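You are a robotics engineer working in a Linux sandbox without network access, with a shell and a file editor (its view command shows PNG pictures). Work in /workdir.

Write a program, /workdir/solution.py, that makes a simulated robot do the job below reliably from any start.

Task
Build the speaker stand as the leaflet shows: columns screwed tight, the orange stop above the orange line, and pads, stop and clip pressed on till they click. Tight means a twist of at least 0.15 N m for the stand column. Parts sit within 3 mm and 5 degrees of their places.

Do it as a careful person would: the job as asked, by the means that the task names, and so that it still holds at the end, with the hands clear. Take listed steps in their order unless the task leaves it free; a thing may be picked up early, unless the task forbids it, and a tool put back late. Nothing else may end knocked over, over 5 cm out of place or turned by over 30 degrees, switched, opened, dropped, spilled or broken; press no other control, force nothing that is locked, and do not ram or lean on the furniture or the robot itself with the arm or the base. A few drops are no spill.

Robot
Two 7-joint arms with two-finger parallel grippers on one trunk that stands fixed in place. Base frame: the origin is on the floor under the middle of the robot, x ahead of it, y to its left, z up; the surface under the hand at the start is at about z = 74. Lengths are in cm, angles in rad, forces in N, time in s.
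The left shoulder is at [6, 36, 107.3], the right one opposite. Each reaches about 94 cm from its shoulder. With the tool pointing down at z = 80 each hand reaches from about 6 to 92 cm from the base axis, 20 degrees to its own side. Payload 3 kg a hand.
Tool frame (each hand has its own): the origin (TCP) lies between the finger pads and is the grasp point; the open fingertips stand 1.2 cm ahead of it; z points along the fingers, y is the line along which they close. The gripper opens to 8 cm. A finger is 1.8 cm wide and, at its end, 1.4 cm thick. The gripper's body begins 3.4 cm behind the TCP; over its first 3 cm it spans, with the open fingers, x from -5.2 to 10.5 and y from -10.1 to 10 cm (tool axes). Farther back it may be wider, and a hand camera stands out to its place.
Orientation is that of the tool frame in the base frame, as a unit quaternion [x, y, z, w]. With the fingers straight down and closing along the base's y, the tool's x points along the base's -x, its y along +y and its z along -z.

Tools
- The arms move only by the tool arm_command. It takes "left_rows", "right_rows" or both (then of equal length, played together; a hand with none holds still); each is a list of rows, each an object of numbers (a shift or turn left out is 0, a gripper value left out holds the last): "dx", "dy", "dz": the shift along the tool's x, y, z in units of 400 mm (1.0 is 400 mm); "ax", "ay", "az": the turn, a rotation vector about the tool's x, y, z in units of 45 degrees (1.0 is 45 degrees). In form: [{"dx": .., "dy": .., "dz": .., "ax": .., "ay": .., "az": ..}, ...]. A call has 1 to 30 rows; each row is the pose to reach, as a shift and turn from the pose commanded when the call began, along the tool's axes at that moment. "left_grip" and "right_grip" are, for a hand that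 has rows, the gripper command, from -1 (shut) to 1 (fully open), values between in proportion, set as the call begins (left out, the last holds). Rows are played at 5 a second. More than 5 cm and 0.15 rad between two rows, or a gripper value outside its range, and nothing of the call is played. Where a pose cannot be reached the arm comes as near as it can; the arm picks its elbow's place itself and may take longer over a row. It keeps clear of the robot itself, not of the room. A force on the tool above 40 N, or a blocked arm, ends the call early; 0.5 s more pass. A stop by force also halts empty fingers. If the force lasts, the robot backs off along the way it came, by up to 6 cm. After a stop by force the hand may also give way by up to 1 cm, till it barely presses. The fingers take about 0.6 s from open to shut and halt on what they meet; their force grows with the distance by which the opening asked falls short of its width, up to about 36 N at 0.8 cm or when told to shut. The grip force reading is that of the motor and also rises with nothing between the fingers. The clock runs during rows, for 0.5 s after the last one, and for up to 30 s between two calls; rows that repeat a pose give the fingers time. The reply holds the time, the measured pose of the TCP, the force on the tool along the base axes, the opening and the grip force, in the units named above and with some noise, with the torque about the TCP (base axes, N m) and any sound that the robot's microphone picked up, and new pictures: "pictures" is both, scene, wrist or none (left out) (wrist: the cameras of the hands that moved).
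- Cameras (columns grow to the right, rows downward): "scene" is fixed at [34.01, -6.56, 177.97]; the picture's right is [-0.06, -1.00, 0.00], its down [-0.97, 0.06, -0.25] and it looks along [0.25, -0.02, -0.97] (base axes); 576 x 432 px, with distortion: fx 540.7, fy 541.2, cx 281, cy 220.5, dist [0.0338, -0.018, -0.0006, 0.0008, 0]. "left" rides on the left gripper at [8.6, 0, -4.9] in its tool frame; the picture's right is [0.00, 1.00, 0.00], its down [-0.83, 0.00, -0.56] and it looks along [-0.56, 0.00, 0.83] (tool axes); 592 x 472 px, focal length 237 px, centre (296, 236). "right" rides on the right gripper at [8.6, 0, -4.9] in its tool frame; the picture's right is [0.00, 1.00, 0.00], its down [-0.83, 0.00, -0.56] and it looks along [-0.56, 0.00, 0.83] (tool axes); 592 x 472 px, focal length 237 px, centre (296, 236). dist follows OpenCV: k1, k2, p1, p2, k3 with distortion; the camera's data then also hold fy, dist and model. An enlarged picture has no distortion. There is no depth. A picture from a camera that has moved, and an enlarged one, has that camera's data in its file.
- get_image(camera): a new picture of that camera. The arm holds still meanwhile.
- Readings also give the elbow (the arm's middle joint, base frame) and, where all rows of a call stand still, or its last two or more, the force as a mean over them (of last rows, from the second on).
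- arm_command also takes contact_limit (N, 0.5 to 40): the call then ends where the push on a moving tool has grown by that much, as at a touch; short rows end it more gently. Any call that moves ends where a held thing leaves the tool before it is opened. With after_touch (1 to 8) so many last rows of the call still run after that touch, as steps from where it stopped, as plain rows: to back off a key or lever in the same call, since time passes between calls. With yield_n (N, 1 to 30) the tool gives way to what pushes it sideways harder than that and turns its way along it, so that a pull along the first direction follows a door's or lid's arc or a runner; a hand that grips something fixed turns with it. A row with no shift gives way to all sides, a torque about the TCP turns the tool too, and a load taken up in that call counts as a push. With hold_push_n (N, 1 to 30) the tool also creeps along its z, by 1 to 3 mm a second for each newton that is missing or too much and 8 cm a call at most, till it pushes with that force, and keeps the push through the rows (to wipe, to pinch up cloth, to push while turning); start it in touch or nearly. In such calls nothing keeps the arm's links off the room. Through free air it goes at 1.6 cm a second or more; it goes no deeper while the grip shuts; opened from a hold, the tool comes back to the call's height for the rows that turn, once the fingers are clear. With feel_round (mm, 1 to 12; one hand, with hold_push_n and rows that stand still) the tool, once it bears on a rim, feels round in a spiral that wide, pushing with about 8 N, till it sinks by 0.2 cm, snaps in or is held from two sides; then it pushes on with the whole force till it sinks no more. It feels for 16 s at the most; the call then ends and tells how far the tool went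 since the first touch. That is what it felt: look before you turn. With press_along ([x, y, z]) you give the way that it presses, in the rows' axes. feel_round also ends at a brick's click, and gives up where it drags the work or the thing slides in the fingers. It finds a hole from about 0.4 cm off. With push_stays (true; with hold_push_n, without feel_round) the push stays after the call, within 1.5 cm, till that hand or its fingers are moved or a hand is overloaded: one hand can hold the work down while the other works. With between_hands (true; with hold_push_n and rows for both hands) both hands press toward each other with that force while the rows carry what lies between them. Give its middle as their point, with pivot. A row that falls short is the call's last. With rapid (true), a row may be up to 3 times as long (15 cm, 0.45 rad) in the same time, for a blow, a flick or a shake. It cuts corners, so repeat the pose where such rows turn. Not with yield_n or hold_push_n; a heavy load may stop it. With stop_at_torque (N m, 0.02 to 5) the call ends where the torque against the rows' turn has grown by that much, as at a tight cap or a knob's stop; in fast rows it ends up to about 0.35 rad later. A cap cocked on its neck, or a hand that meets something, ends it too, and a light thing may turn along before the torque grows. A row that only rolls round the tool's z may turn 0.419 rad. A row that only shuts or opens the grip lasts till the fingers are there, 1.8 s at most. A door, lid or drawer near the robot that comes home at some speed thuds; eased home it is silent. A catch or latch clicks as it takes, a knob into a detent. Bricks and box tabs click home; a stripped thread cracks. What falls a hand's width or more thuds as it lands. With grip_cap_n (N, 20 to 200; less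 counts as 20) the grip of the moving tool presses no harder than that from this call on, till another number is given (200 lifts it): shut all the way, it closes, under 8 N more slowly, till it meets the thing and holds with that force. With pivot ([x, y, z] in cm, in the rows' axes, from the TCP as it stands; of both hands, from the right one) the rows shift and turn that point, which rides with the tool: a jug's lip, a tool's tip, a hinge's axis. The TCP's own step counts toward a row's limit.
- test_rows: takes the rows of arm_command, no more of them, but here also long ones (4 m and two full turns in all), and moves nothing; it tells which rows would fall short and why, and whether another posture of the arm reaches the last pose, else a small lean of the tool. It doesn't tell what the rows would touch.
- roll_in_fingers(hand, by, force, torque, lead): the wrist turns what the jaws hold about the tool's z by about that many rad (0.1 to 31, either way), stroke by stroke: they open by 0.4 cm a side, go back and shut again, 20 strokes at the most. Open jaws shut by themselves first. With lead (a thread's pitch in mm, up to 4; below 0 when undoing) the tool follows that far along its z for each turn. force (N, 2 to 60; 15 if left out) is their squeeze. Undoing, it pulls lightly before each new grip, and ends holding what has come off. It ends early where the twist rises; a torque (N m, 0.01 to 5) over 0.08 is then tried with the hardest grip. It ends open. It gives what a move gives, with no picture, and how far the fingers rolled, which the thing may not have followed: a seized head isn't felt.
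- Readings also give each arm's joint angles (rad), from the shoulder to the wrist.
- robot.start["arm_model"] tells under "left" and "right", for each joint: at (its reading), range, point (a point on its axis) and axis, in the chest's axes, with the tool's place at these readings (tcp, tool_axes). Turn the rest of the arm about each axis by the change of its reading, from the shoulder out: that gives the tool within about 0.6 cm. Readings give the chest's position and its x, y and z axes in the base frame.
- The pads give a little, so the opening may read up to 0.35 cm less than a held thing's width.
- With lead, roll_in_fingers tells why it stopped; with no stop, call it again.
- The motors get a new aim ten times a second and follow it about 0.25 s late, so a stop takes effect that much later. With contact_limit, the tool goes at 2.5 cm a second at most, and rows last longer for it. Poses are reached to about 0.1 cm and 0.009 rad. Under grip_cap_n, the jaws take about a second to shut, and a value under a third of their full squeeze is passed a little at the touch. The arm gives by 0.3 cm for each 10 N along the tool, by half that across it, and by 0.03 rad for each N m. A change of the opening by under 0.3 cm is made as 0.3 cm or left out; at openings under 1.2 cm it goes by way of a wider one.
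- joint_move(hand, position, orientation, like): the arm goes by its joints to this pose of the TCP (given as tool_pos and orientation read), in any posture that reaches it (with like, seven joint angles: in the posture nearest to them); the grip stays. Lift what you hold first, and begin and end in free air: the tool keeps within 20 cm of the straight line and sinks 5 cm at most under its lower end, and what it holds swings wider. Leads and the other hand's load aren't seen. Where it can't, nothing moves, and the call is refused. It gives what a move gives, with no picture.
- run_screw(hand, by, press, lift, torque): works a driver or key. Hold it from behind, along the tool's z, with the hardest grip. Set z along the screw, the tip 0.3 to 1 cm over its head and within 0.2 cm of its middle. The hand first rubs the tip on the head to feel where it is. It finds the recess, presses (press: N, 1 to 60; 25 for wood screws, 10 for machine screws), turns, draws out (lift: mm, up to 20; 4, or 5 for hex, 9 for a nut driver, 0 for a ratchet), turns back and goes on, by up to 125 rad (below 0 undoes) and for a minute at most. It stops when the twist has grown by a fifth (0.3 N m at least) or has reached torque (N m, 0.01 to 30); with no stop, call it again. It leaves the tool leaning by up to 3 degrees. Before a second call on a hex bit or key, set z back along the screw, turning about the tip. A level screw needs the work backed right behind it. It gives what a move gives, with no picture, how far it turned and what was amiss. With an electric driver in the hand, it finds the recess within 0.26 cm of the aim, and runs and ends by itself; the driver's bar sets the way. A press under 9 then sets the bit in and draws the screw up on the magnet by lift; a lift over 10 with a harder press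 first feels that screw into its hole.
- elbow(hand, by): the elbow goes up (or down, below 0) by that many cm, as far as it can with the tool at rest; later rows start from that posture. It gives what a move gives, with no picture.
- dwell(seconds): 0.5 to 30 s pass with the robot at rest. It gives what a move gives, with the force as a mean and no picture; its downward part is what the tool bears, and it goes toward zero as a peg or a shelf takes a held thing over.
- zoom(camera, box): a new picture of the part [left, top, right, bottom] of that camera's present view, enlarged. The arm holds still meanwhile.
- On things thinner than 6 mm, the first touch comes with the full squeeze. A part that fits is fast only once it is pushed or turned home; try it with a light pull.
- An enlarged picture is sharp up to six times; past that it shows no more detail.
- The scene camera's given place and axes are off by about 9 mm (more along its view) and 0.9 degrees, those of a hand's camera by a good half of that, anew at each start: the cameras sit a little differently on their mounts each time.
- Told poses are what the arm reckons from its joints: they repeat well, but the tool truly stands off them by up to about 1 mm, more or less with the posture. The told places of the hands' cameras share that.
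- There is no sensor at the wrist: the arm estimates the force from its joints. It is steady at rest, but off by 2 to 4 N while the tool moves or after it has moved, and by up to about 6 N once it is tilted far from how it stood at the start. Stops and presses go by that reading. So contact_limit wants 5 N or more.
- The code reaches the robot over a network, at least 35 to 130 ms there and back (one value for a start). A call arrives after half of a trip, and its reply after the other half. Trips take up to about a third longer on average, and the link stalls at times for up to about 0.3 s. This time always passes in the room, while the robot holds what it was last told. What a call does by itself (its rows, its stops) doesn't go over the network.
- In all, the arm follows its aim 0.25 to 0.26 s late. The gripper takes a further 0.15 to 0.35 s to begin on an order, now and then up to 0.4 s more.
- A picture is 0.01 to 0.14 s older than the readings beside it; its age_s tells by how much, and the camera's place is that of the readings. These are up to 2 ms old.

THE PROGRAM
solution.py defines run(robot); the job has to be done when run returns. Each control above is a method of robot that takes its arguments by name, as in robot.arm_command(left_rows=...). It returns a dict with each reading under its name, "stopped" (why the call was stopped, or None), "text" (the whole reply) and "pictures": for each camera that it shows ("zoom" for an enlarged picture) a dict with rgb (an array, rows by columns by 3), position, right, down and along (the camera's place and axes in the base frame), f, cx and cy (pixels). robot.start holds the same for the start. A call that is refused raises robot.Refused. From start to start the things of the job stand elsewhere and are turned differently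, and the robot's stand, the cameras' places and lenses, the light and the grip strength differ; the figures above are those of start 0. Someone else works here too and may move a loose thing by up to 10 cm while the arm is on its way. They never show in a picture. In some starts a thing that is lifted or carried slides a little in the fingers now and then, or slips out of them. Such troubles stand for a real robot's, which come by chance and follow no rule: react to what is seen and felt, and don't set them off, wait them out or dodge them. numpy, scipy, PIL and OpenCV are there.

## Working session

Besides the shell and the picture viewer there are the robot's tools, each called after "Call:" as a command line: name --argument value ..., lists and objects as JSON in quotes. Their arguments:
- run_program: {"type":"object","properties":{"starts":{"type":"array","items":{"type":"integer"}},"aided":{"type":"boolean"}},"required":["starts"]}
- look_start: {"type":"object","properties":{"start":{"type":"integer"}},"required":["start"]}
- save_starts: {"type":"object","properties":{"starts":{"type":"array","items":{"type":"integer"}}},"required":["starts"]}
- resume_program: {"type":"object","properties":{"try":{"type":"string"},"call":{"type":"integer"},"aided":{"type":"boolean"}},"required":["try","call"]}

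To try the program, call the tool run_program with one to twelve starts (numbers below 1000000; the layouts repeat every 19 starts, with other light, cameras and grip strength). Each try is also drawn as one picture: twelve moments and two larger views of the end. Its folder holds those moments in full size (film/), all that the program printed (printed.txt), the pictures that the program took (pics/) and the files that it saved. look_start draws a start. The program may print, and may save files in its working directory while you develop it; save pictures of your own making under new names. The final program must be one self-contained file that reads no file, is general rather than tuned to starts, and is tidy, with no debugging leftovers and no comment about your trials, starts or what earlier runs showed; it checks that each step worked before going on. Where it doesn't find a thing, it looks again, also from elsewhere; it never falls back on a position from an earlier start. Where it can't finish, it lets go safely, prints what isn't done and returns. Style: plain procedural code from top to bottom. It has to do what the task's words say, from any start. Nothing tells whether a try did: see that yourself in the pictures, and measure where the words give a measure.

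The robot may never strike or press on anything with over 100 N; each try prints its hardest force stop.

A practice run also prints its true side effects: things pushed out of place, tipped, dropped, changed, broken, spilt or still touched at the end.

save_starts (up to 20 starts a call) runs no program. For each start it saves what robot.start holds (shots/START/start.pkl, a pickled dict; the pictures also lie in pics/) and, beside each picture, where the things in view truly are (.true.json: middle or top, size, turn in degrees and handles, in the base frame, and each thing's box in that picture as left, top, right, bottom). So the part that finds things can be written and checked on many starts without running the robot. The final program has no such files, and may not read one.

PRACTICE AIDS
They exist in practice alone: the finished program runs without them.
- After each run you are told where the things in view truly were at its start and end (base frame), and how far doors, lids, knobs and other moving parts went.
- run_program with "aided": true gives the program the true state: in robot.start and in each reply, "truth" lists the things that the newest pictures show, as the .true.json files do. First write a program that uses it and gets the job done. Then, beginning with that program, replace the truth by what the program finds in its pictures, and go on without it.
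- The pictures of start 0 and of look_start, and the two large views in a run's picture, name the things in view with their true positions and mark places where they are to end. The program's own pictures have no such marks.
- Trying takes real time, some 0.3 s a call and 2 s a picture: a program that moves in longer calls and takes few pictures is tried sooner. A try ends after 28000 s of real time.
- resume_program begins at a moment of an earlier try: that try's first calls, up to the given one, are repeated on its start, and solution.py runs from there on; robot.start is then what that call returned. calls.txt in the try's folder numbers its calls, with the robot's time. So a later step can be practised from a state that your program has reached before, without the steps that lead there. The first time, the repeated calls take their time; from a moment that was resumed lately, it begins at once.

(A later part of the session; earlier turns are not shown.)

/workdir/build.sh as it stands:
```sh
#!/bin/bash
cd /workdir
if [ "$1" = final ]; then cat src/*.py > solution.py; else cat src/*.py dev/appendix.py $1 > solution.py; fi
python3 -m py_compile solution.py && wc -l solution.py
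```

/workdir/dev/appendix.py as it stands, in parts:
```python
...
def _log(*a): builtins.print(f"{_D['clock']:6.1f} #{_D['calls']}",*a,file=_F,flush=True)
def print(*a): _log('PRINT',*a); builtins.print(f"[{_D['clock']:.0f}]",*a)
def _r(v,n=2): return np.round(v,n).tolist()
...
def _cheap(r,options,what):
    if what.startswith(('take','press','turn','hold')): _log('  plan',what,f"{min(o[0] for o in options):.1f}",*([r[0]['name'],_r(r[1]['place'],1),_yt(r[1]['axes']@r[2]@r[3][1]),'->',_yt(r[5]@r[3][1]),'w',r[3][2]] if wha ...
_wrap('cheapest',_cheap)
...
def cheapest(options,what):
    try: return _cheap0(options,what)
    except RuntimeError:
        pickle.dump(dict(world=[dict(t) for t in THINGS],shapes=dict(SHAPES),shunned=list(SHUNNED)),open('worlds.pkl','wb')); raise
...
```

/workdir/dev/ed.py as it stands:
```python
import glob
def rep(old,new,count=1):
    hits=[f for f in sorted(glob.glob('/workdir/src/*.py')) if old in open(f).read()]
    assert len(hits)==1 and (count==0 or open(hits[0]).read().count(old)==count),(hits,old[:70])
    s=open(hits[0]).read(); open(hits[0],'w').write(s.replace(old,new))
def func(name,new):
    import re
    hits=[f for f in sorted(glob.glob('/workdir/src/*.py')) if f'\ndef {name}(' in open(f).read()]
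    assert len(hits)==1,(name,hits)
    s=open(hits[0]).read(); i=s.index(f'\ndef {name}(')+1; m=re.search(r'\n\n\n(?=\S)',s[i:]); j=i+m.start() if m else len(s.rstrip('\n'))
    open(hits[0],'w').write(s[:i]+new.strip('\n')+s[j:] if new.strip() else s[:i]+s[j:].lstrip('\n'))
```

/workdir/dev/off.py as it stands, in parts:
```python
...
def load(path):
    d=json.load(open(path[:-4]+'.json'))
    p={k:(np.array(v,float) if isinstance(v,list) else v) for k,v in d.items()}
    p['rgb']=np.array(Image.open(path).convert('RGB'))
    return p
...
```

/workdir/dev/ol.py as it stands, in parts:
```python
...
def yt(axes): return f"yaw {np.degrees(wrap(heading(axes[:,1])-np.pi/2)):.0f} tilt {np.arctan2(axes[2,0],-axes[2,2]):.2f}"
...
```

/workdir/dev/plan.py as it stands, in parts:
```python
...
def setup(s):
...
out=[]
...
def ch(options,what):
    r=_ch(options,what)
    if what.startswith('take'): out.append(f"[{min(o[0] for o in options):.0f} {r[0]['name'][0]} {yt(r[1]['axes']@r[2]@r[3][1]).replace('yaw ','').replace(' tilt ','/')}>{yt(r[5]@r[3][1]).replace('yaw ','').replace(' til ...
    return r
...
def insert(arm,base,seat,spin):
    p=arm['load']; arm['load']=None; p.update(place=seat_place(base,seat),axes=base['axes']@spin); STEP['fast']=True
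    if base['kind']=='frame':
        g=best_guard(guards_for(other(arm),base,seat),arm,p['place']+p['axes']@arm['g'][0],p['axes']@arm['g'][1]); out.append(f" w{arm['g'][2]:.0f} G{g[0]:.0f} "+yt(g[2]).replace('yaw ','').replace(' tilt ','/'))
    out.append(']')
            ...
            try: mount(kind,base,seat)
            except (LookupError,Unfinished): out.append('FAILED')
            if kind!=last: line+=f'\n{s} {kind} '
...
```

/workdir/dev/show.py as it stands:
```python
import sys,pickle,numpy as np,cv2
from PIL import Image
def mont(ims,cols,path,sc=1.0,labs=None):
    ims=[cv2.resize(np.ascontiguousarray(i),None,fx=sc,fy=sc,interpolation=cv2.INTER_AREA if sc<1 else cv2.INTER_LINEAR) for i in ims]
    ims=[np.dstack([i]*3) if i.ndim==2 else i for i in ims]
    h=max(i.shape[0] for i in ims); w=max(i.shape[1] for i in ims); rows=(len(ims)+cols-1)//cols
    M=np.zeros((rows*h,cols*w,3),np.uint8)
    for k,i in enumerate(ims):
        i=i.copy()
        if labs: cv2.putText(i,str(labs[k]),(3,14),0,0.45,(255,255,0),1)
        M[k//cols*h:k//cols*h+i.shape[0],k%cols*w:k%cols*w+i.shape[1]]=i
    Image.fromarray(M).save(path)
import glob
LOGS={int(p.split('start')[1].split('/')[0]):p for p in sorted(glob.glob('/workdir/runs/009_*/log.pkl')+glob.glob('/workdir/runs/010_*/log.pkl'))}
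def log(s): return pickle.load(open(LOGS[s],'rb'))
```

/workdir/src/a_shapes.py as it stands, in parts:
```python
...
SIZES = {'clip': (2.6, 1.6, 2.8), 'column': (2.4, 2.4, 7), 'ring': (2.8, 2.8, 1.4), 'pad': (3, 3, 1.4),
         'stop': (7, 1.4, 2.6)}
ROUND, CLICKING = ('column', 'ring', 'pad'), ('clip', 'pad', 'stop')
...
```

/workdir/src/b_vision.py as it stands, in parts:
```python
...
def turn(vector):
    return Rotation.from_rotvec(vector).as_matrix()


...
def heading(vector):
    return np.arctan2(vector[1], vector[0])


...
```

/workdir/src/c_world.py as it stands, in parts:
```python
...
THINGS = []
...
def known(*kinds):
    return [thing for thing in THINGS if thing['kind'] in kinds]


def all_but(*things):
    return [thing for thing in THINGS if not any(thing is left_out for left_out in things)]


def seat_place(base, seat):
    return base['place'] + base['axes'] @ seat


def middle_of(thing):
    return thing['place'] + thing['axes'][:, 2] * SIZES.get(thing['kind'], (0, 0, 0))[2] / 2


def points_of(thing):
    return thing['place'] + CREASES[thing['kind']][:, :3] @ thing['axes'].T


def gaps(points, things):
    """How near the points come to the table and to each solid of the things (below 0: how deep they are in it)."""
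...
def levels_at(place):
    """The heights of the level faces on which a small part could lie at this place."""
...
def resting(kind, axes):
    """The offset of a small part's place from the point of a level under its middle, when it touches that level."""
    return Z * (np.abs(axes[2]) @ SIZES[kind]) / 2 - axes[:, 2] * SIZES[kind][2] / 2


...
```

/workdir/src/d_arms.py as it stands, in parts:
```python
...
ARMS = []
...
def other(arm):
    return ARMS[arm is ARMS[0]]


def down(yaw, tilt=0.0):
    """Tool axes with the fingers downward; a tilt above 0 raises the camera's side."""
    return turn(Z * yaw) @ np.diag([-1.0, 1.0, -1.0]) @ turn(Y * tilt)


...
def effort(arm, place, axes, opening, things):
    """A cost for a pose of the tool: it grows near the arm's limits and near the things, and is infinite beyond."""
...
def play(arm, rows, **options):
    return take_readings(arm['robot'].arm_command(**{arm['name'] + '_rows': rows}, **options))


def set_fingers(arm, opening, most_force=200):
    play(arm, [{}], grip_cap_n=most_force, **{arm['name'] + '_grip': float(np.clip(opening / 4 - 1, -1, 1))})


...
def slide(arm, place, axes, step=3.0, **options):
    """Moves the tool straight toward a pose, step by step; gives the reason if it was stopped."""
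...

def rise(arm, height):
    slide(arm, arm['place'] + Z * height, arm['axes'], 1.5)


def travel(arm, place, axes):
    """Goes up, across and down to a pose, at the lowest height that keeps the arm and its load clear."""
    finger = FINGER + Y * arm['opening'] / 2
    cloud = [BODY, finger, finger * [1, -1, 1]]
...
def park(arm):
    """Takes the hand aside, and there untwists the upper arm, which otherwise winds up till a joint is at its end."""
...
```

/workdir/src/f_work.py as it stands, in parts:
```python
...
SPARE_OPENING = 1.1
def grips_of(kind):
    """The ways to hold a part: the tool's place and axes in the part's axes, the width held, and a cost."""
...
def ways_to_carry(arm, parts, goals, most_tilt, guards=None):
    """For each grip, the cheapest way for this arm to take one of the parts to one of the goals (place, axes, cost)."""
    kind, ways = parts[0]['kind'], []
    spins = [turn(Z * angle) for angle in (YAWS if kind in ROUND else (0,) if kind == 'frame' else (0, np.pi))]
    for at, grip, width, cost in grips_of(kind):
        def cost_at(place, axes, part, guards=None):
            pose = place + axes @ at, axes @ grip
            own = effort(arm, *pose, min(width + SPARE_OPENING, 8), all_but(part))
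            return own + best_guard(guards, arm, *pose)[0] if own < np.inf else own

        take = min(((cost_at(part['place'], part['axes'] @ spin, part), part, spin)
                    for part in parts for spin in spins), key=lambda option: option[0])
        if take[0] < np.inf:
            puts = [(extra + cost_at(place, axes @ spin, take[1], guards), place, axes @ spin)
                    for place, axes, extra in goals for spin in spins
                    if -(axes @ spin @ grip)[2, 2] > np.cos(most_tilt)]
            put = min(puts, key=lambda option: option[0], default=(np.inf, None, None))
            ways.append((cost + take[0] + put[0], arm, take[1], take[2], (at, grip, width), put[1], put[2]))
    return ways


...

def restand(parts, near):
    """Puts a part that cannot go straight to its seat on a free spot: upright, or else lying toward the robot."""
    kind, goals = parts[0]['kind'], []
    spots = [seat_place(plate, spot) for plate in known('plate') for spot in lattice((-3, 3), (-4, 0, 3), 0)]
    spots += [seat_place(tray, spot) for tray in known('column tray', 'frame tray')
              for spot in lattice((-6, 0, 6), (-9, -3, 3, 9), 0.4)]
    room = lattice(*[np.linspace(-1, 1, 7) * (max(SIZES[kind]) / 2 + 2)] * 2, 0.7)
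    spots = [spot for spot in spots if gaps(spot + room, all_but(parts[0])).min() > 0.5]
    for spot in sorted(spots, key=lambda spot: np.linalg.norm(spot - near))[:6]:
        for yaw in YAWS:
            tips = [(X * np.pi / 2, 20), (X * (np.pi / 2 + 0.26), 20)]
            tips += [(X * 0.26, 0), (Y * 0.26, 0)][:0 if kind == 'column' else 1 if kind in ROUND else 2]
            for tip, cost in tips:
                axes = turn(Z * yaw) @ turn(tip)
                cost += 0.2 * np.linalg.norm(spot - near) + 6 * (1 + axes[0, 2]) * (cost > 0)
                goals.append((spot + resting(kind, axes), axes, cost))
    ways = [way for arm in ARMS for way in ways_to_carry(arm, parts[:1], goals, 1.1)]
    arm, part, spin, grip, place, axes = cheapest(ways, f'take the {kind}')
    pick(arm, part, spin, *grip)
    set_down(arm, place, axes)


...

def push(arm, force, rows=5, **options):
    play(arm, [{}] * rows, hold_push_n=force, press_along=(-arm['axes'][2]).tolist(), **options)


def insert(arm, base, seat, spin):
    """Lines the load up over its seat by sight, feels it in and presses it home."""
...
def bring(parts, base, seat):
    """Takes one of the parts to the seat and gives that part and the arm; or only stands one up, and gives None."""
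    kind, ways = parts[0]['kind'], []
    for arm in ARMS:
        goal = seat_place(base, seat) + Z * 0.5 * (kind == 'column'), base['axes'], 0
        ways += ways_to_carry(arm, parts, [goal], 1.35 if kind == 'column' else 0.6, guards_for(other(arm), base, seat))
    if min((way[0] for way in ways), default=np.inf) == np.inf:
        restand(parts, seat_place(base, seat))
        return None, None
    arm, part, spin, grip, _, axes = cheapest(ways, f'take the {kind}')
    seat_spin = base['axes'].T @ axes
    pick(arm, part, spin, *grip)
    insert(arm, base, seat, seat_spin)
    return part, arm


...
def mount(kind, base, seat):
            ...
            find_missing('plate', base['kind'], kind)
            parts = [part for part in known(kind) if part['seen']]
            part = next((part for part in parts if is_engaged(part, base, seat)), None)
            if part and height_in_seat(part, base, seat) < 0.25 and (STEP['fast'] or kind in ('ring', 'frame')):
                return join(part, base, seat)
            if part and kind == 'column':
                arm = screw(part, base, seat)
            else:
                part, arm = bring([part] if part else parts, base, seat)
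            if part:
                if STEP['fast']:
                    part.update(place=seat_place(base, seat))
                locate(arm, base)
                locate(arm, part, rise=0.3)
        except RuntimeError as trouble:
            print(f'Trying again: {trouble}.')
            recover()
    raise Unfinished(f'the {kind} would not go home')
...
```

View /workdir/pics/a.png

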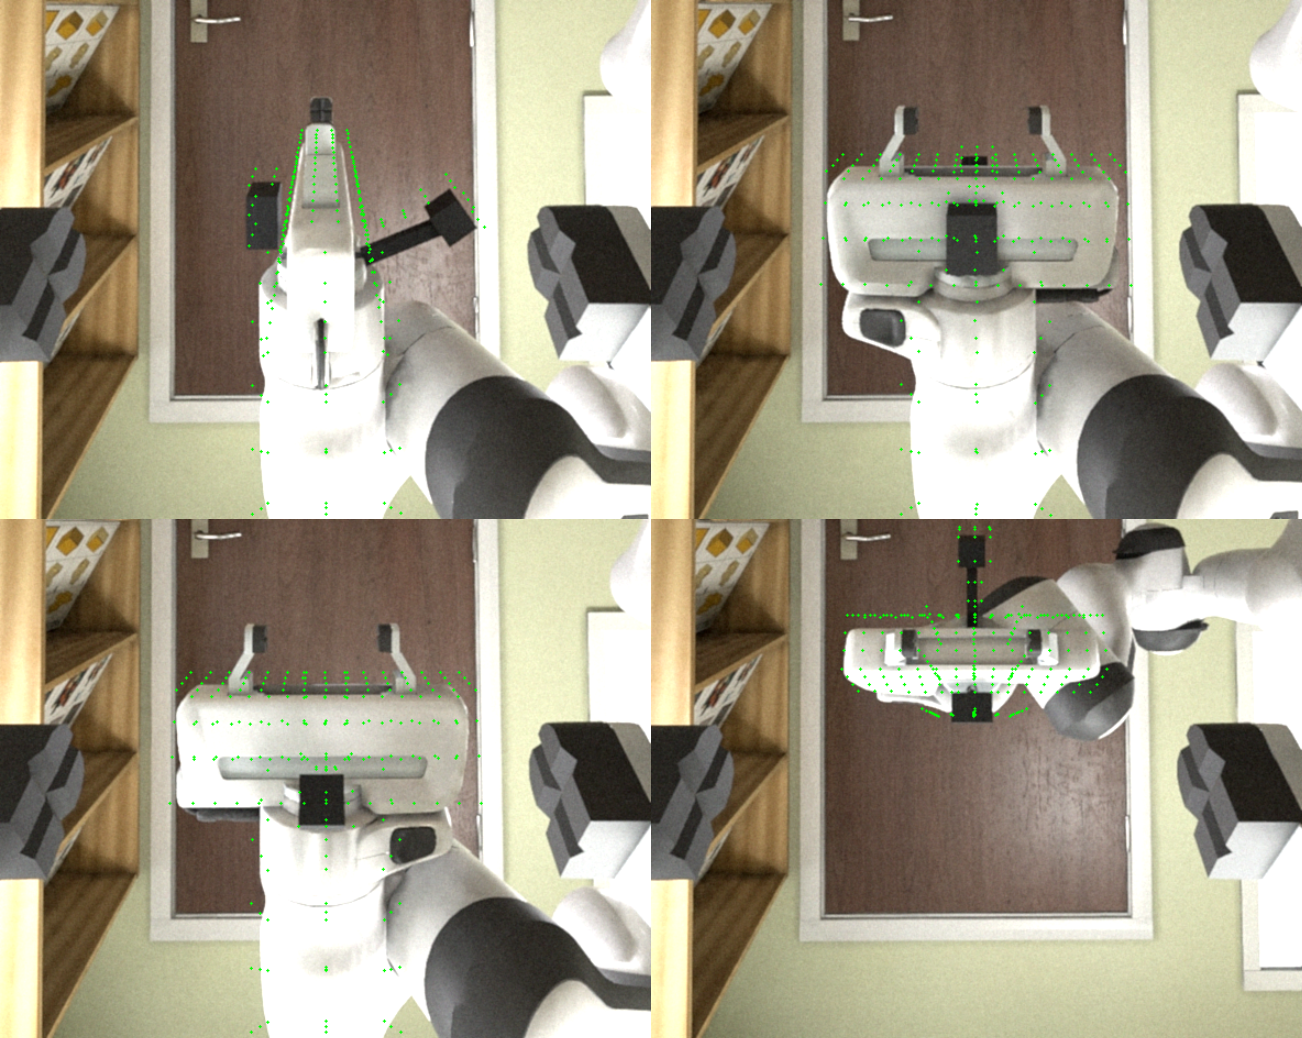

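```bash
cd /workdir; cat > /tmp/w.py <<'E'
import sys; sys.path.insert(0,'/workdir/dev')
from ol import *
W=pickle.load(open('/workdir/runs/025_start101/worlds.pkl','rb'))
THINGS[:]=W['world']
ARMS[:]=[dict(kind='hand',name=n,side=s,twist=0,load=None,place=np.array([40.,50*s,100]),axes=down(0),opening=8,shoulder=np.array([6,36*s,107.3])) for n,s in (('left',1),('right',-1))]
for t in THINGS:
    if t['kind'] not in ROUND: print(t['kind'],t['seen'],np.round(t['place'],1),np.round(t['axes'][:,2],2),round(np.degrees(heading(t['axes'][:,0]))))
part=known('clip')[0]; R=[]
for arm in ARMS:
    for at,grip,width,cost in grips_of('clip'):
        for spin in (np.eye(3),turn(Z*np.pi)):
            A=part['axes']@spin
            R.append((cost+effort(arm,part['place']+A@at,A@grip,width+SPARE_OPENING,all_but(part)),arm['name'],yt(A@grip),width,cost))
for r in sorted(R)[:10]: print(r)
E
python3 /tmp/w.py; (timeout 550 python3 dev/plan.py clip 0 1 2 3 4 5 6 7 8 9 > /tmp/p1 & timeout 550 python3 dev/plan.py clip 10 11 12 13 14 15 16 17 18 > /tmp/p2; wait; cat /tmp/p1 /tmp/p2)
```

```text
plate True [ 49.9 -13.2  75.4] [0. 0. 1.] -82
frame True [ 41.9 -48.9  75.8] [-0.03 -0.03  1.  ] 136
stop True [ 58.7 -34.1  74.4] [-0.01 -0.    1.  ] 95
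clip True [ 60.1 -41.3  75.2] [-0.33  0.94 -0.  ] -161
column tray True [49.5 14.8 74. ] [-0.01  0.    1.  ] -88
frame tray True [ 47.8 -40.2  74. ] [ 0. -0.  1.] -85
leaflet True [ 67.5 -21.4  74.2] [ 0.49 -0.02  0.87] -94
basket True [ 72.6 -67.6  74.1] [0.01 0.01 1.  ] -90
(np.float64(inf), 'left', 'yaw -113 tilt -0.23', np.float64(1.6), np.int64(0))
(np.float64(inf), 'left', 'yaw -113 tilt -0.23', np.float64(1.6), np.float64(3.5999999999999996))
(np.float64(inf), 'left', 'yaw -113 tilt -0.49', np.float64(1.6), np.int64(0))
(np.float64(inf), 'left', 'yaw -113 tilt -0.49', np.float64(1.6), np.float64(3.5999999999999996))
(np.float64(inf), 'left', 'yaw -113 tilt -0.75', np.float64(1.6), np.int64(0))
(np.float64(inf), 'left', 'yaw -113 tilt -0.75', np.float64(1.6), np.float64(3.5999999999999996))
(np.float64(inf), 'left', 'yaw -113 tilt -1.01', np.float64(1.6), np.int64(0))
(np.float64(inf), 'left', 'yaw -113 tilt -1.01', np.float64(1.6), np.float64(3.5999999999999996))
(np.float64(inf), 'left', 'yaw -113 tilt -1.27', np.float64(1.6), np.int64(0))
(np.float64(inf), 'left', 'yaw -113 tilt -1.27', np.float64(1.6), np.float64(3.5999999999999996))
0 clip [29 r -100/-0.26>90/-0.26 down[-2.  4.]][9 r 0/-0.52>90/0.79 down[-4. -2.]][0 r 0/0.00>70/0.00]12s 
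1 clip [29 r -91/-0.00>90/-0.00 down[-3.  3.]][18 l -180/1.05>178/-0.52]3s 
2 clip [28 r 113/0.26>90/0.26 down[-4.  2.]][9 r 0/-0.52>90/0.79 down[-4.  2.]][0 r 90/-0.00>13/0.00]16s 
3 clip [19 r -43/0.52>45/-0.79 down[-4. -2.]][0 l -45/0.00>-113/0.00]4s 
4 clip [29 r 101/0.26>90/0.26 down[3. 3.]][10 r 0/-0.52>75/0.79 down[ 3. -3.]][0 r 75/-0.00>-3/0.00]19s 
5 clip [26 r -20/-0.26>-180/-0.00 down[2. 4.]][10 r 0/-0.52>75/0.79 down[ 4. -2.]][0 r 75/-0.00>11/0.00]20s 
6 clip [21 r -71/-0.26>90/1.05 down[3. 3.]][0 r 90/-0.00>8/0.00]2s 
7 clip [29 r 168/0.26>90/0.26 down[-2.  4.]][9 r 0/-0.52>75/0.79 down[-2.  4.]][0 l -15/-0.00>-108/0.00]21s 
8 clip [25 r -70/-0.00>90/-0.00 down[4. 2.]][10 r 0/-0.52>90/0.79 down[ 2. -4.]][0 r 0/0.00>70/0.00]14s 
9 clip [5 r -92/0.00>95/0.00]0s 
10 clip [19 r -35/-0.26>90/1.05 down[3. 3.]][0 r 90/-0.00>4/0.00]5s 
11 clip [18 r -79/-0.26>120/1.05 down[2. 4.]][0 r 30/0.00>108/0.00]4s 
12 clip [29 r 116/0.26>90/0.26 down[3. 3.]][10 r 0/-0.52>90/0.79 down[3. 3.]][0 r 90/-0.00>7/0.00]20s 
13 clip [31 r -34/-0.26>90/-0.26 down[-3.  3.]][18 l -180/1.05>-1/-0.52]3s 
14 clip [2 r 94/0.00>95/0.00]0s 
15 clip [18 r 51/0.52>135/-0.79 down[ 4. -2.]][0 r 45/0.00>106/0.00]3s 
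16 clip [11 r -55/-0.26>105/1.05 down[-0.  3.]][0 r 15/0.00>97/0.00]5s 
17 clip [13 r 119/0.52>30/-0.79 down[ 1. -4.]][0 r 120/-0.00>62/0.00]3s 
18 clip [12 r 47/0.52>45/-0.79 down[ 3. -3.]][0 r 45/-0.00>-8/0.00]4s 
```

```bash
cd /workdir; cat > /tmp/l.py <<'E'
import sys; sys.path.insert(0,'/workdir/dev')
sys.argv=['','']
exec(open('/workdir/dev/plan.py').read().split('kinds=sys.argv')[0])
d=lambda A:round(np.degrees(heading(A[:,0])))
for s in range(19):
    setup(s); P=known('plate')[0]; T=known('frame tray')[0]; C=known('column tray')[0]; F=known('frame')[0]; c=known('clip')[0]; L=known('leaflet')[0]
    loc=lambda t,T:np.round((middle_of(t)-T['place'])@T['axes'],1)[:2]
    print(s,'P',np.round(P['place'][:2]),d(P['axes']),'T',np.round(T['place'][:2]),d(T['axes']),'C',np.round(C['place'][:2]),d(C['axes']),'F',loc(F,T),d(T['axes'].T@F['axes']),'clip',loc(c,T),d(T['axes'].T@c['axes']),round(c['axes'][2,2]),'L',np.round(L['place'][:2]-P['place'][:2]))
E
python3 /tmp/l.py
```

```text
0 P [ 71. -12.] 70 T [ 69. -40.] -90 C [67. 16.] -87 F [-0.1 -3.4] 0 clip [11.   6.8] 170 0 L [15.  8.]
1 P [ 45. -23.] 88 T [ 53. -49.] -83 C [54.  7.] -86 F [-0.1 -3.4] 0 clip [ 1.  10.9] 172 0 L [29.  1.]
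2 P [ 66. -11.] 103 T [ 65. -41.] -92 C [62. 14.] -89 F [ 8.3 -5.3] -73 clip [10.5 10.8] 25 0 L [16.  3.]
3 P [63. -2.] 67 T [ 65. -29.] -90 C [65. 26.] -90 F [ 2.  -5.5] -128 clip [ 6.6 10.2] 137 0 L [22. -3.]
4 P [ 53. -11.] -93 T [ 54. -39.] -93 C [52. 15.] -92 F [ 2.4 -2.9] 74 clip [ 4.9 10.9] 14 0 L [ 20. -11.]
5 P [ 50. -15.] -79 T [ 50. -46.] -91 C [49. 10.] -90 F [ 2.3 -4.8] -167 clip [7.5 9.6] 161 0 L [20.  1.]
6 P [ 50. -13.] -82 T [ 48. -40.] -85 C [50. 15.] -88 F [ 8.2 -6.7] -139 clip [ 1.  11.7] -76 0 L [18. -6.]
7 P [ 56. -12.] 72 T [ 54. -40.] -90 C [52. 16.] -88 F [-0.1 -3.4] 0 clip [ 4.2 13.1] 78 0 L [16. 10.]
8 P [ 67. -17.] -110 T [ 69. -44.] -91 C [68. 10.] -90 F [ 1.8 -4.5] -92 clip [ 7.8 10.6] -159 0 L [19.  3.]
9 P [ 70. -20.] -85 T [ 68. -45.] -92 C [67. 10.] -91 F [ 7.7 -7.3] -5 clip [ 5.9 11.4] 0 1 L [17.  5.]
10 P [ 57. -16.] -86 T [ 54. -46.] -90 C [52. 12.] -90 F [-0.1 -3.5] 0 clip [5.1 9.1] -35 0 L [14. -4.]
11 P [ 57. -11.] -72 T [ 58. -40.] -88 C [58. 17.] -93 F [-0.  -3.4] 0 clip [ 9.  12.5] -81 0 L [19.  6.]
12 P [49. -9.] -83 T [ 52. -41.] -93 C [54. 17.] -89 F [ 8.3 -5.6] -12 clip [ 9.6 11.3] 29 0 L [24.  6.]
13 P [ 60. -19.] 89 T [ 64. -44.] -87 C [63. 11.] -90 F [ 7.8 -7.7] -107 clip [ 4.4 12.8] -127 0 L [21.  4.]
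14 P [54. -6.] -85 T [ 53. -34.] -86 C [53. 21.] -96 F [ 2.3 -3.3] 171 clip [ 5.9 11.3] 0 1 L [22.  8.]
15 P [53. -7.] -74 T [ 54. -35.] -92 C [54. 22.] -93 F [ 1.9 -3.8] 159 clip [ 2.4 11.7] -127 0 L [20.  0.]
16 P [64. -6.] -83 T [ 69. -34.] -92 C [69. 21.] -90 F [ 0.8 -8.2] -112 clip [ 4.8 10.2] -53 0 L [22.  3.]
17 P [49. -2.] -118 T [ 54. -30.] -90 C [55. 25.] -89 F [ 1.6 -4.5] -19 clip [10.6 10.5] -61 0 L [24.  1.]
18 P [ 65. -21.] -98 T [ 63. -51.] -88 C [62.  5.] -88 F [ 4.  -4.3] -6 clip [4.1 9.7] -135 0 L [20. -4.]
```

```bash
cd /workdir; cat > dev/mc.py <<'E'
"""planner dry run on shuffled layouts"""
import sys; sys.path.insert(0,'/workdir/dev')
args=sys.argv[1:]; sys.argv=['','']
src=open('/workdir/dev/plan.py').read(); exec(src.split('kinds=sys.argv')[0])
_setup=setup
def setup(n):
    rng=np.random.default_rng(n); _setup(n%19)
    P=known('plate')[0]; T=known('frame tray')[0]; F=known('frame')[0]; c=known('clip')[0]
    P['axes']=turn(Z*np.radians(rng.choice([-90,90])+rng.uniform(-28,28)))
    while True:
        F.update(place=seat_place(T,np.array([rng.uniform(0,8.5),rng.uniform(-8,-3),1.8])),axes=turn(Z*rng.uniform(0,6.3)))
        if gaps(points_of(F)+0.1*Z,all_but(F,c)).min()>0: break
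    while True:
        A=turn(Z*rng.uniform(0,6.3))@turn(X*np.pi/2)
        c.update(place=seat_place(T,np.array([rng.uniform(1,11),rng.uniform(9,13),0.4]))+resting('clip',A),axes=A)
        if gaps(points_of(c)+0.1*Z,all_but(c)).min()>0.05: break
def drag_(arm,place,axes,*a,**k): pass
if hasattr(ol,'drag'):
    ol.park=ol.set_fingers=ol.travel=ol.slide=ol.rise=lambda *a,**k:0; ol.move=lambda arm,place,axes,*a,**k: arm.update(place=place,axes=axes)
    _d=ol.drag
    def drag(part):
        keep={}
        def ch2(options,what): r=ch(options,what); keep['r']=r; out.append(f"[DRAG {min(o[0] for o in options):.0f} {yt(r[2])} {np.round(r[-1][:2],1)}]"); return r
        ol.cheapest=ch2
        try: _d(part)
        finally: ol.cheapest=ch
        part.update(place=part['place']+keep['r'][-1],seen=True)
        if len(out)>9: raise LookupError
    ol.drag=drag
sys.argv=['']+args
exec('kinds=sys.argv'+src.split('kinds=sys.argv')[1].replace('(LookupError,Unfinished)','(LookupError,Unfinished,KeyError)'))
E
(timeout 280 python3 dev/mc.py frame $(seq 0 149) > /tmp/p1 & timeout 280 python3 dev/mc.py frame $(seq 150 299) > /tmp/p2; wait; cat /tmp/p1 /tmp/p2 | wc -l; grep -h FAILED /tmp/p1 /tmp/p2; cat /tmp/p1 /tmp/p2 | sed 's/.*\[\([0-9]*\) .*/\1/' | sort -n | uniq -c | tr '\n' ';')
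```

```text
300
     28 0;    149 1;     22 2;      7 3;      9 4;      7 5;     18 6;     60 7;
```

```bash
cd /workdir; cat > /tmp/e.py <<'E'
import sys; sys.path.insert(0,'/workdir/dev')
from ed import *
rep('''def restand(parts, near):
    """Puts a part that cannot go straight to its seat on a free spot: upright, or else lying toward the robot."""
    kind, goals = parts[0]['kind'], []
''','''def drag(part):
    """Draws a part that no grip can take to where it has more room, with the shut fingertips pressed on its top."""
    points, things, options = points_of(part) + 0.2 * Z, all_but(part), []
    top = np.r_[middle_of(part)[:2], points[:, 2].max()]
    ways = [length * turn(Z * angle) @ X for angle in YAWS[::2] for length in (1.2, 2.5)]
    ways = [((np.maximum(3 - gaps(points + way, things), 0) ** 2).sum(), way) for way in ways
            if levels_at(top + 1.3 * way)[0] == levels_at(top)[0]
            and min(gaps(points + way * share, things).min() for share in (0.3, 0.6, 1)) > -0.1]
    for crowding, way in sorted(ways, key=lambda entry: entry[0])[:4]:
        for axes in (down(yaw, tilt) for yaw in YAWS for tilt in (-0.5, -0.25, 0, 0.25, 0.5)):
            place = top - 1.2 * axes[:, 2] + 0.7 * axes[:, 0] * np.sign(axes[2, 0].round(2))
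            options += [(4 * crowding + effort(arm, place, axes, 0, things) + effort(arm, place + way, axes, 0, things),
                         arm, place, axes, way) for arm in ARMS]
    arm, place, axes, way = cheapest(options, f"take the {part['kind']}")
    park(other(arm))
    set_fingers(arm, 0)
    travel(arm, place + 3 * Z, axes)
    part['seen'] = False
    slide(arm, place - 0.5 * Z, axes, 0.2, contact_limit=6)
    push(arm, 6)
    slide(arm, arm['place'] + way, axes, 0.2, hold_push_n=6, press_along=(-axes[2]).tolist())
    rise(arm, 6)


def restand(part, near):
    """Puts a part that cannot go straight to its seat on a free spot: upright, or else lying toward the robot."""
    kind, goals = part['kind'], []
''')
rep('''all_but(parts[0])).min() > 0.5]''','''all_but(part)).min() > 0.5]''')
rep('''    ways = [way for arm in ARMS for way in ways_to_carry(arm, parts[:1], goals, 1.1)]
    arm, part, spin, grip, place, axes = cheapest(ways, f'take the {kind}')
''','''    ways = [way for arm in ARMS for way in ways_to_carry(arm, [part], goals, 1.1)]
    if not ways:
        return drag(part)
    arm, _, spin, grip, place, axes = cheapest(ways, f'take the {kind}')
''')
rep('''            ways.append((cost + take[0] + put[0], arm, take[1], take[2], (at, grip, width), put[1], put[2]))
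    return ways
''','''            ways.append((cost + take[0] + put[0], arm, take[1], take[2], (at, grip, width), put[1], put[2]))
    return [way for way in ways if way[0] < np.inf]
''')
rep('''    if min((way[0] for way in ways), default=np.inf) == np.inf:
        restand(parts, seat_place(base, seat))
''','''    if not ways and kind in SIZES:
        restand(parts[0], seat_place(base, seat))
''')
rep('''def push(arm, force, rows=5, **options):
    play(arm, [{}] * rows, hold_push_n=force, press_along=(-arm['axes'][2]).tolist(), **options)


''','')
rep('''def rise(arm, height):
    slide(arm, arm['place'] + Z * height, arm['axes'], 1.5)
''','''def rise(arm, height):
    slide(arm, arm['place'] + Z * height, arm['axes'], 1.5)


def push(arm, force, rows=5, **options):
    play(arm, [{}] * rows, hold_push_n=force, press_along=(-arm['axes'][2]).tolist(), **options)
''')
rep('''                part, arm = bring([part] if part else parts, base, seat)
''','''                in_the_way = [part for part in parts if np.linalg.norm((part['place'] - base['place'])[:2]) < 15]
                part, arm = bring([part] if part else in_the_way or parts, base, seat)
''')
E
python3 /tmp/e.py; sed -i 's/{yt(r\[2\])} {np.round/{yt(r[2])} {np.round/; s/if what.startswith(.take.): out.append(f"\[{min/if what.startswith("take") and len(r)>4: out.append(f"[{min/' dev/plan.py; sed -i "s/if what.startswith('take') else \[\]/if what.startswith('take') and len(r)>4 else []/" dev/appendix.py
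(timeout 560 python3 dev/mc.py clip $(seq 0 49) > /tmp/p1 & timeout 560 python3 dev/mc.py clip $(seq 50 99) > /tmp/p2; wait; cat /tmp/p1 /tmp/p2 | wc -l; grep -h "FAILED\|DRAG" /tmp/p1 /tmp/p2; cat /tmp/p1 /tmp/p2 | sed 's/^[^[]*\[\([0-9]*\) .*/\1/' | sort -n | uniq -c | tr -s ' ' | tr '\n' ';')
```

```text
100
 4 9; 6 10; 6 11; 6 12; 9 13; 2 14; 4 15; 5 16; 2 17; 3 18; 7 19; 1 20; 1 21; 4 22; 11 23; 2 24; 2 26; 4 27; 5 28; 2 29; 2 30; 1 31; 7 32; 3 33; 1 34;
```

```bash
cd /workdir; cat > dev/sab.py <<'E'

# ---- practice only: drop parts on the way, to exercise the recovery
_S=dict(count={})
_travel=travel
def travel(arm,place,axes):
    if 'rng' not in _S:
        _S['rng']=rng=np.random.default_rng(int(arm['robot'].start['pictures']['scene']['rgb'].sum())%100000+_SEED)
        _S['when']={k:int(rng.integers(4 if k in ROUND else 1)) for k in _DROP}
    part=arm['load']; import sys
    if part and sys._getframe(1).f_code.co_name=='insert':
        k=part['kind']; n=_S['count'][k]=_S['count'].get(k,-1)+1
        if _S['when'].get(k)==n:
            s=_S['rng'].uniform(*_DROP[k]); mid=arm['place']+(place-arm['place'])*s; mid[2]=place[2]
            _travel(arm,mid,axes); _log('SABOTAGE',k,n,f'{s:.2f}',_r((part['place']-known('plate')[0]['place'])@known('plate')[0]['axes'],1))
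            builtins.print('dropping',k,n)
            set_fingers(arm,8); set_fingers(arm,0)
    return _travel(arm,place,axes)
_SEED=0
_DROP={'clip':(0.1,1),'column':(0.3,1),'ring':(0.3,1)}
E
./build.sh dev/sab.py
```

```text
1321 solution.py
```

Call:
run_program --starts '[101,105,108,2]' --aided true

```text
start 101: the program ran to its end; ended at 1541 s after 710 calls; force stops 0; side effects: none; picture: runs/027_start101/film.png
truly, at the start (base frame, cm): stand base plate middle [50.0, -13.1, 75.1], turned -82.0 degrees; top frame middle [42.0, -48.9, 76.4], turned 136.0 degrees; damper ring middle [49.4, 23.7, 75.1], turned -88.0 degrees; damper ring middle [49.6, 17.7, 75.1], turned -88.0 degrees; damper ring middle [49.8, 11.7, 75.1], turned -88.0 degrees; damper ring middle [50.0, 5.7, 75.1], turned -88.0 degrees; stand column middle [58.9, 24.0, 79.6], turned -88.0 degrees; cork pad middle [40.4, 23.4, 75.1], turned -88.0 degrees; stand column middle [59.1, 18.0, 79.6], turned -88.0 degrees; cork pad middle [40.6, 17.4, 75.1], turned -88.0 degrees; stand column middle [59.3, 12.0, 79.6], turned -88.0 degrees; cork pad middle [40.8, 11.4, 75.1], turned -88.0 degrees; stand column middle [59.5, 6.0, 79.6], turned -88.0 degrees; cork pad middle [41.0, 5.4, 75.1], turned -88.0 degrees; front stop middle [58.8, -34.1, 75.7], turned -85.0 degrees; cable clip middle [59.7, -40.1, 75.2], turned -161.0 degrees
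truly, at the end (base frame, cm): stand base plate middle [49.9, -13.0, 75.1], turned -81.0 degrees; top frame middle [49.9, -13.0, 84.5], turned -81.0 degrees; damper ring middle [55.7, -18.9, 83.1], turned -126.0 degrees; damper ring middle [46.2, -20.4, 83.1], turned -161.0 degrees; damper ring middle [53.6, -5.5, 83.1], turned -95.0 degrees; damper ring middle [44.2, -7.0, 83.1], turned -110.0 degrees; stand column middle [44.2, -7.0, 79.7], turned -132.0 degrees; cork pad middle [59.1, -18.4, 85.1], turned 177.0 degrees; stand column middle [53.7, -5.6, 79.7], turned -104.0 degrees; cork pad middle [42.7, -20.9, 85.1], turned 177.0 degrees; stand column middle [46.2, -20.3, 79.7], turned -124.0 degrees; cork pad middle [40.7, -7.6, 85.1], turned 178.0 degrees; stand column middle [55.7, -18.9, 79.7], turned -104.0 degrees; front stop middle [41.1, -14.4, 85.7], turned -81.0 degrees; cable clip middle [58.0, -11.7, 76.8], turned 99.0 degrees; frame tray middle [48.1, -40.0, 74.9], turned -85.0 degrees
dropping clip 0
[262] Trying again: the clip slipped out of the fingers.
dropping column 1
[567] Trying again: the column slipped out of the fingers.
dropping ring 1
[1103] Trying again: the ring slipped out of the fingers.
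[1528] The speaker stand is built.

start 105: the program ran to its end; ended at 1544 s after 720 calls; force stops 0; side effects: none; picture: runs/027_start105/film.png
truly, at the start (base frame, cm): stand base plate middle [57.1, -15.8, 75.1], turned -86.0 degrees; top frame middle [50.0, -45.8, 76.5], turned -90.0 degrees; damper ring middle [52.2, 20.9, 75.1], turned -90.0 degrees; damper ring middle [52.3, 14.9, 75.1], turned -90.0 degrees; damper ring middle [52.3, 8.9, 75.1], turned -90.0 degrees; damper ring middle [52.3, 2.9, 75.1], turned -90.0 degrees; stand column middle [61.7, 21.0, 79.6], turned -90.0 degrees; cork pad middle [43.2, 20.9, 75.1], turned -90.0 degrees; stand column middle [61.8, 15.0, 79.6], turned -90.0 degrees; cork pad middle [43.3, 14.9, 75.1], turned -90.0 degrees; stand column middle [61.8, 9.0, 79.6], turned -90.0 degrees; cork pad middle [43.3, 8.9, 75.1], turned -90.0 degrees; stand column middle [61.8, 3.0, 79.6], turned -90.0 degrees; cork pad middle [43.3, 2.9, 75.1], turned -90.0 degrees; front stop middle [64.7, -40.9, 75.7], turned -90.0 degrees; cable clip middle [62.6, -51.1, 75.2], turned -125.0 degrees
truly, at the end (base frame, cm): stand base plate middle [57.1, -15.8, 75.1], turned -86.0 degrees; top frame middle [57.0, -15.8, 84.5], turned -86.0 degrees; damper ring middle [62.3, -22.2, 83.1], turned -116.0 degrees; damper ring middle [52.7, -22.9, 83.1], turned -116.0 degrees; damper ring middle [61.4, -8.8, 83.1], turned -78.0 degrees; damper ring middle [51.8, -9.3, 83.1], turned -101.0 degrees; stand column middle [51.8, -9.4, 79.7], turned -141.0 degrees; cork pad middle [64.8, -8.5, 85.1], turned 171.0 degrees; stand column middle [61.4, -8.7, 79.7], turned -107.0 degrees; cork pad middle [65.8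, -22.0, 85.1], turned -147.0 degrees; stand column middle [52.7, -22.8, 79.7], turned -80.0 degrees; cork pad middle [49.2, -23.1, 85.1], turned 171.0 degrees; stand column middle [62.3, -22.2, 79.7], turned -89.0 degrees; cork pad middle [48.3, -9.7, 85.1], turned 170.0 degrees; front stop middle [48.2, -16.4, 85.7], turned -86.0 degrees; cable clip middle [65.2, -15.2, 76.8], turned 94.0 degrees
[160] Trying again: the right hand did not get to its place.
dropping clip 0
[287] Trying again: the clip slipped out of the fingers.
dropping column 0
[360] Trying again: the column slipped out of the fingers.
dropping ring 2
[1085] Trying again: the ring slipped out of the fingers.
[1236] Trying again: the pad is not where it was.
[1532] The speaker stand is built.

start 108: the program ran to its end; ended at 917 s after 378 calls; force stops 0; side effects: none; picture: runs/027_start108/film.png
truly, at the start (base frame, cm): stand base plate middle [59.6, -18.9, 75.1], turned 89.0 degrees; top frame middle [56.4, -52.4, 76.3], turned 166.0 degrees; damper ring middle [62.9, 20.3, 75.1], turned -90.0 degrees; damper ring middle [62.9, 14.3, 75.1], turned -90.0 degrees; damper ring middle [62.9, 8.3, 75.1], turned -90.0 degrees; damper ring middle [62.9, 2.3, 75.1], turned -90.0 degrees; stand column middle [72.4, 20.3, 79.6], turned -90.0 degrees; cork pad middle [53.9, 20.3, 75.1], turned -90.0 degrees; stand column middle [72.4, 14.3, 79.6], turned -90.0 degrees; cork pad middle [53.9, 14.3, 75.1], turned -90.0 degrees; stand column middle [72.4, 8.3, 79.6], turned -90.0 degrees; cork pad middle [53.9, 8.3, 75.1], turned -90.0 degrees; stand column middle [72.4, 2.3, 79.6], turned -90.0 degrees; cork pad middle [53.9, 2.3, 75.1], turned -90.0 degrees; front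 stop middle [74.7, -38.5, 75.7], turned -87.0 degrees; cable clip middle [76.6, -47.9, 75.2], turned 146.0 degrees
truly, at the end (base frame, cm): stand base plate middle [59.6, -18.9, 75.1], turned 89.0 degrees; top frame middle [56.4, -52.4, 76.3], turned 166.0 degrees; damper ring middle [62.9, 20.3, 75.1], turned -90.0 degrees; damper ring middle [62.9, 14.3, 75.1], turned -90.0 degrees; damper ring middle [62.9, 8.3, 75.1], turned -90.0 degrees; damper ring middle [62.9, 2.3, 75.1], turned -90.0 degrees; stand column middle [72.4, 20.3, 79.6], turned -90.0 degrees; cork pad middle [53.9, 20.3, 75.1], turned -90.0 degrees; stand column middle [72.4, 14.3, 79.6], turned -90.0 degrees; cork pad middle [53.9, 14.3, 75.1], turned -90.0 degrees; stand column middle [72.4, 8.3, 79.6], turned -90.0 degrees; cork pad middle [53.9, 8.3, 75.1], turned -90.0 degrees; stand column middle [72.4, 2.3, 79.6], turned -90.0 degrees; cork pad middle [53.9, 2.3, 75.1], turned -90.0 degrees; front stop middle [74.6, -38.5, 75.7], turned -87.0 degrees; cable clip middle [55.2, -16.0, 76.7], turned -84.0 degrees
dropping clip 0
[212] Trying again: the clip slipped out of the fingers.
[266] Trying again: the clip lies badly in the fingers.
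[332] Trying again: the clip slipped out of the fingers.
[380] Trying again: the clip lies badly in the fingers.
[434] Trying again: the clip lies badly in the fingers.
[493] Trying again: the clip lies badly in the fingers.
[550] Trying again: the clip lies badly in the fingers.
[608] Trying again: the clip lies badly in the fingers.
[666] Trying again: the clip lies badly in the fingers.
[724] Trying again: the clip lies badly in the fingers.
[780] Trying again: the clip lies badly in the fingers.
[838] Trying again: the clip lies badly in the fingers.
[896] Trying again: the clip lies badly in the fingers.
[908] Stopped because the clip would not go home. Not done: clip, column, column, column, column, ring, ring, ring, ring, frame, pad, pad, pad, pad, stop.

start 2: the program ran to its end; ended at 1417 s after 681 calls; force stops 0; side effects: none; picture: runs/027_start2/film.png
truly, at the start (base frame, cm): stand base plate middle [65.9, -11.3, 75.1], turned 103.0 degrees; top frame middle [59.2, -48.6, 76.3], turned -165.0 degrees; damper ring middle [61.9, 23.4, 75.1], turned -89.0 degrees; damper ring middle [62.1, 17.4, 75.1], turned -89.0 degrees; damper ring middle [62.2, 11.4, 75.1], turned -89.0 degrees; damper ring middle [62.3, 5.4, 75.1], turned -89.0 degrees; stand column middle [71.4, 23.6, 79.6], turned -89.0 degrees; cork pad middle [52.9, 23.2, 75.1], turned -89.0 degrees; stand column middle [71.6, 17.6, 79.6], turned -89.0 degrees; cork pad middle [53.1, 17.2, 75.1], turned -89.0 degrees; stand column middle [71.7, 11.6, 79.6], turned -89.0 degrees; cork pad middle [53.2, 11.2, 75.1], turned -89.0 degrees; stand column middle [71.8, 5.6, 79.6], turned -89.0 degrees; cork pad middle [53.3, 5.2, 75.1], turned -89.0 degrees; front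 stop middle [76.3, -35.8, 75.7], turned -92.0 degrees; cable clip middle [75.3, -51.4, 75.2], turned -67.0 degrees
truly, at the end (base frame, cm): stand base plate middle [65.8, -11.3, 75.1], turned 103.0 degrees; top frame middle [65.9, -11.2, 84.5], turned 103.0 degrees; damper ring middle [69.0, -3.6, 83.1], turned -93.0 degrees; damper ring middle [59.6, -5.8, 83.1], turned -112.0 degrees; damper ring middle [72.0, -16.8, 83.1], turned -121.0 degrees; damper ring middle [62.6, -19.0, 83.1], turned -135.0 degrees; stand column middle [62.6, -18.9, 79.7], turned -87.0 degrees; cork pad middle [72.5, -2.8, 85.1], turned 164.0 degrees; stand column middle [59.6, -5.8, 79.7], turned -135.0 degrees; cork pad middle [56.3, -6.5, 85.1], turned 164.0 degrees; stand column middle [69.0, -3.6, 79.7], turned -100.0 degrees; cork pad middle [59.3, -19.7, 85.1], turned -120.0 degrees; stand column middle [72.0, -16.8, 79.7], turned -102.0 degrees; cork pad middle [75.4, -16.0, 85.1], turned -105.0 degrees; front stop middle [74.5, -9.3, 85.7], turned -77.0 degrees; cable clip middle [57.8, -13.1, 76.8], turned 103.0 degrees
dropping clip 0
[212] Trying again: the clip slipped out of the fingers.
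dropping column 0
[306] Trying again: the column slipped out of the fingers.
dropping ring 2
[1026] Trying again: the ring slipped out of the fingers.
[1404] The speaker stand is built.
```

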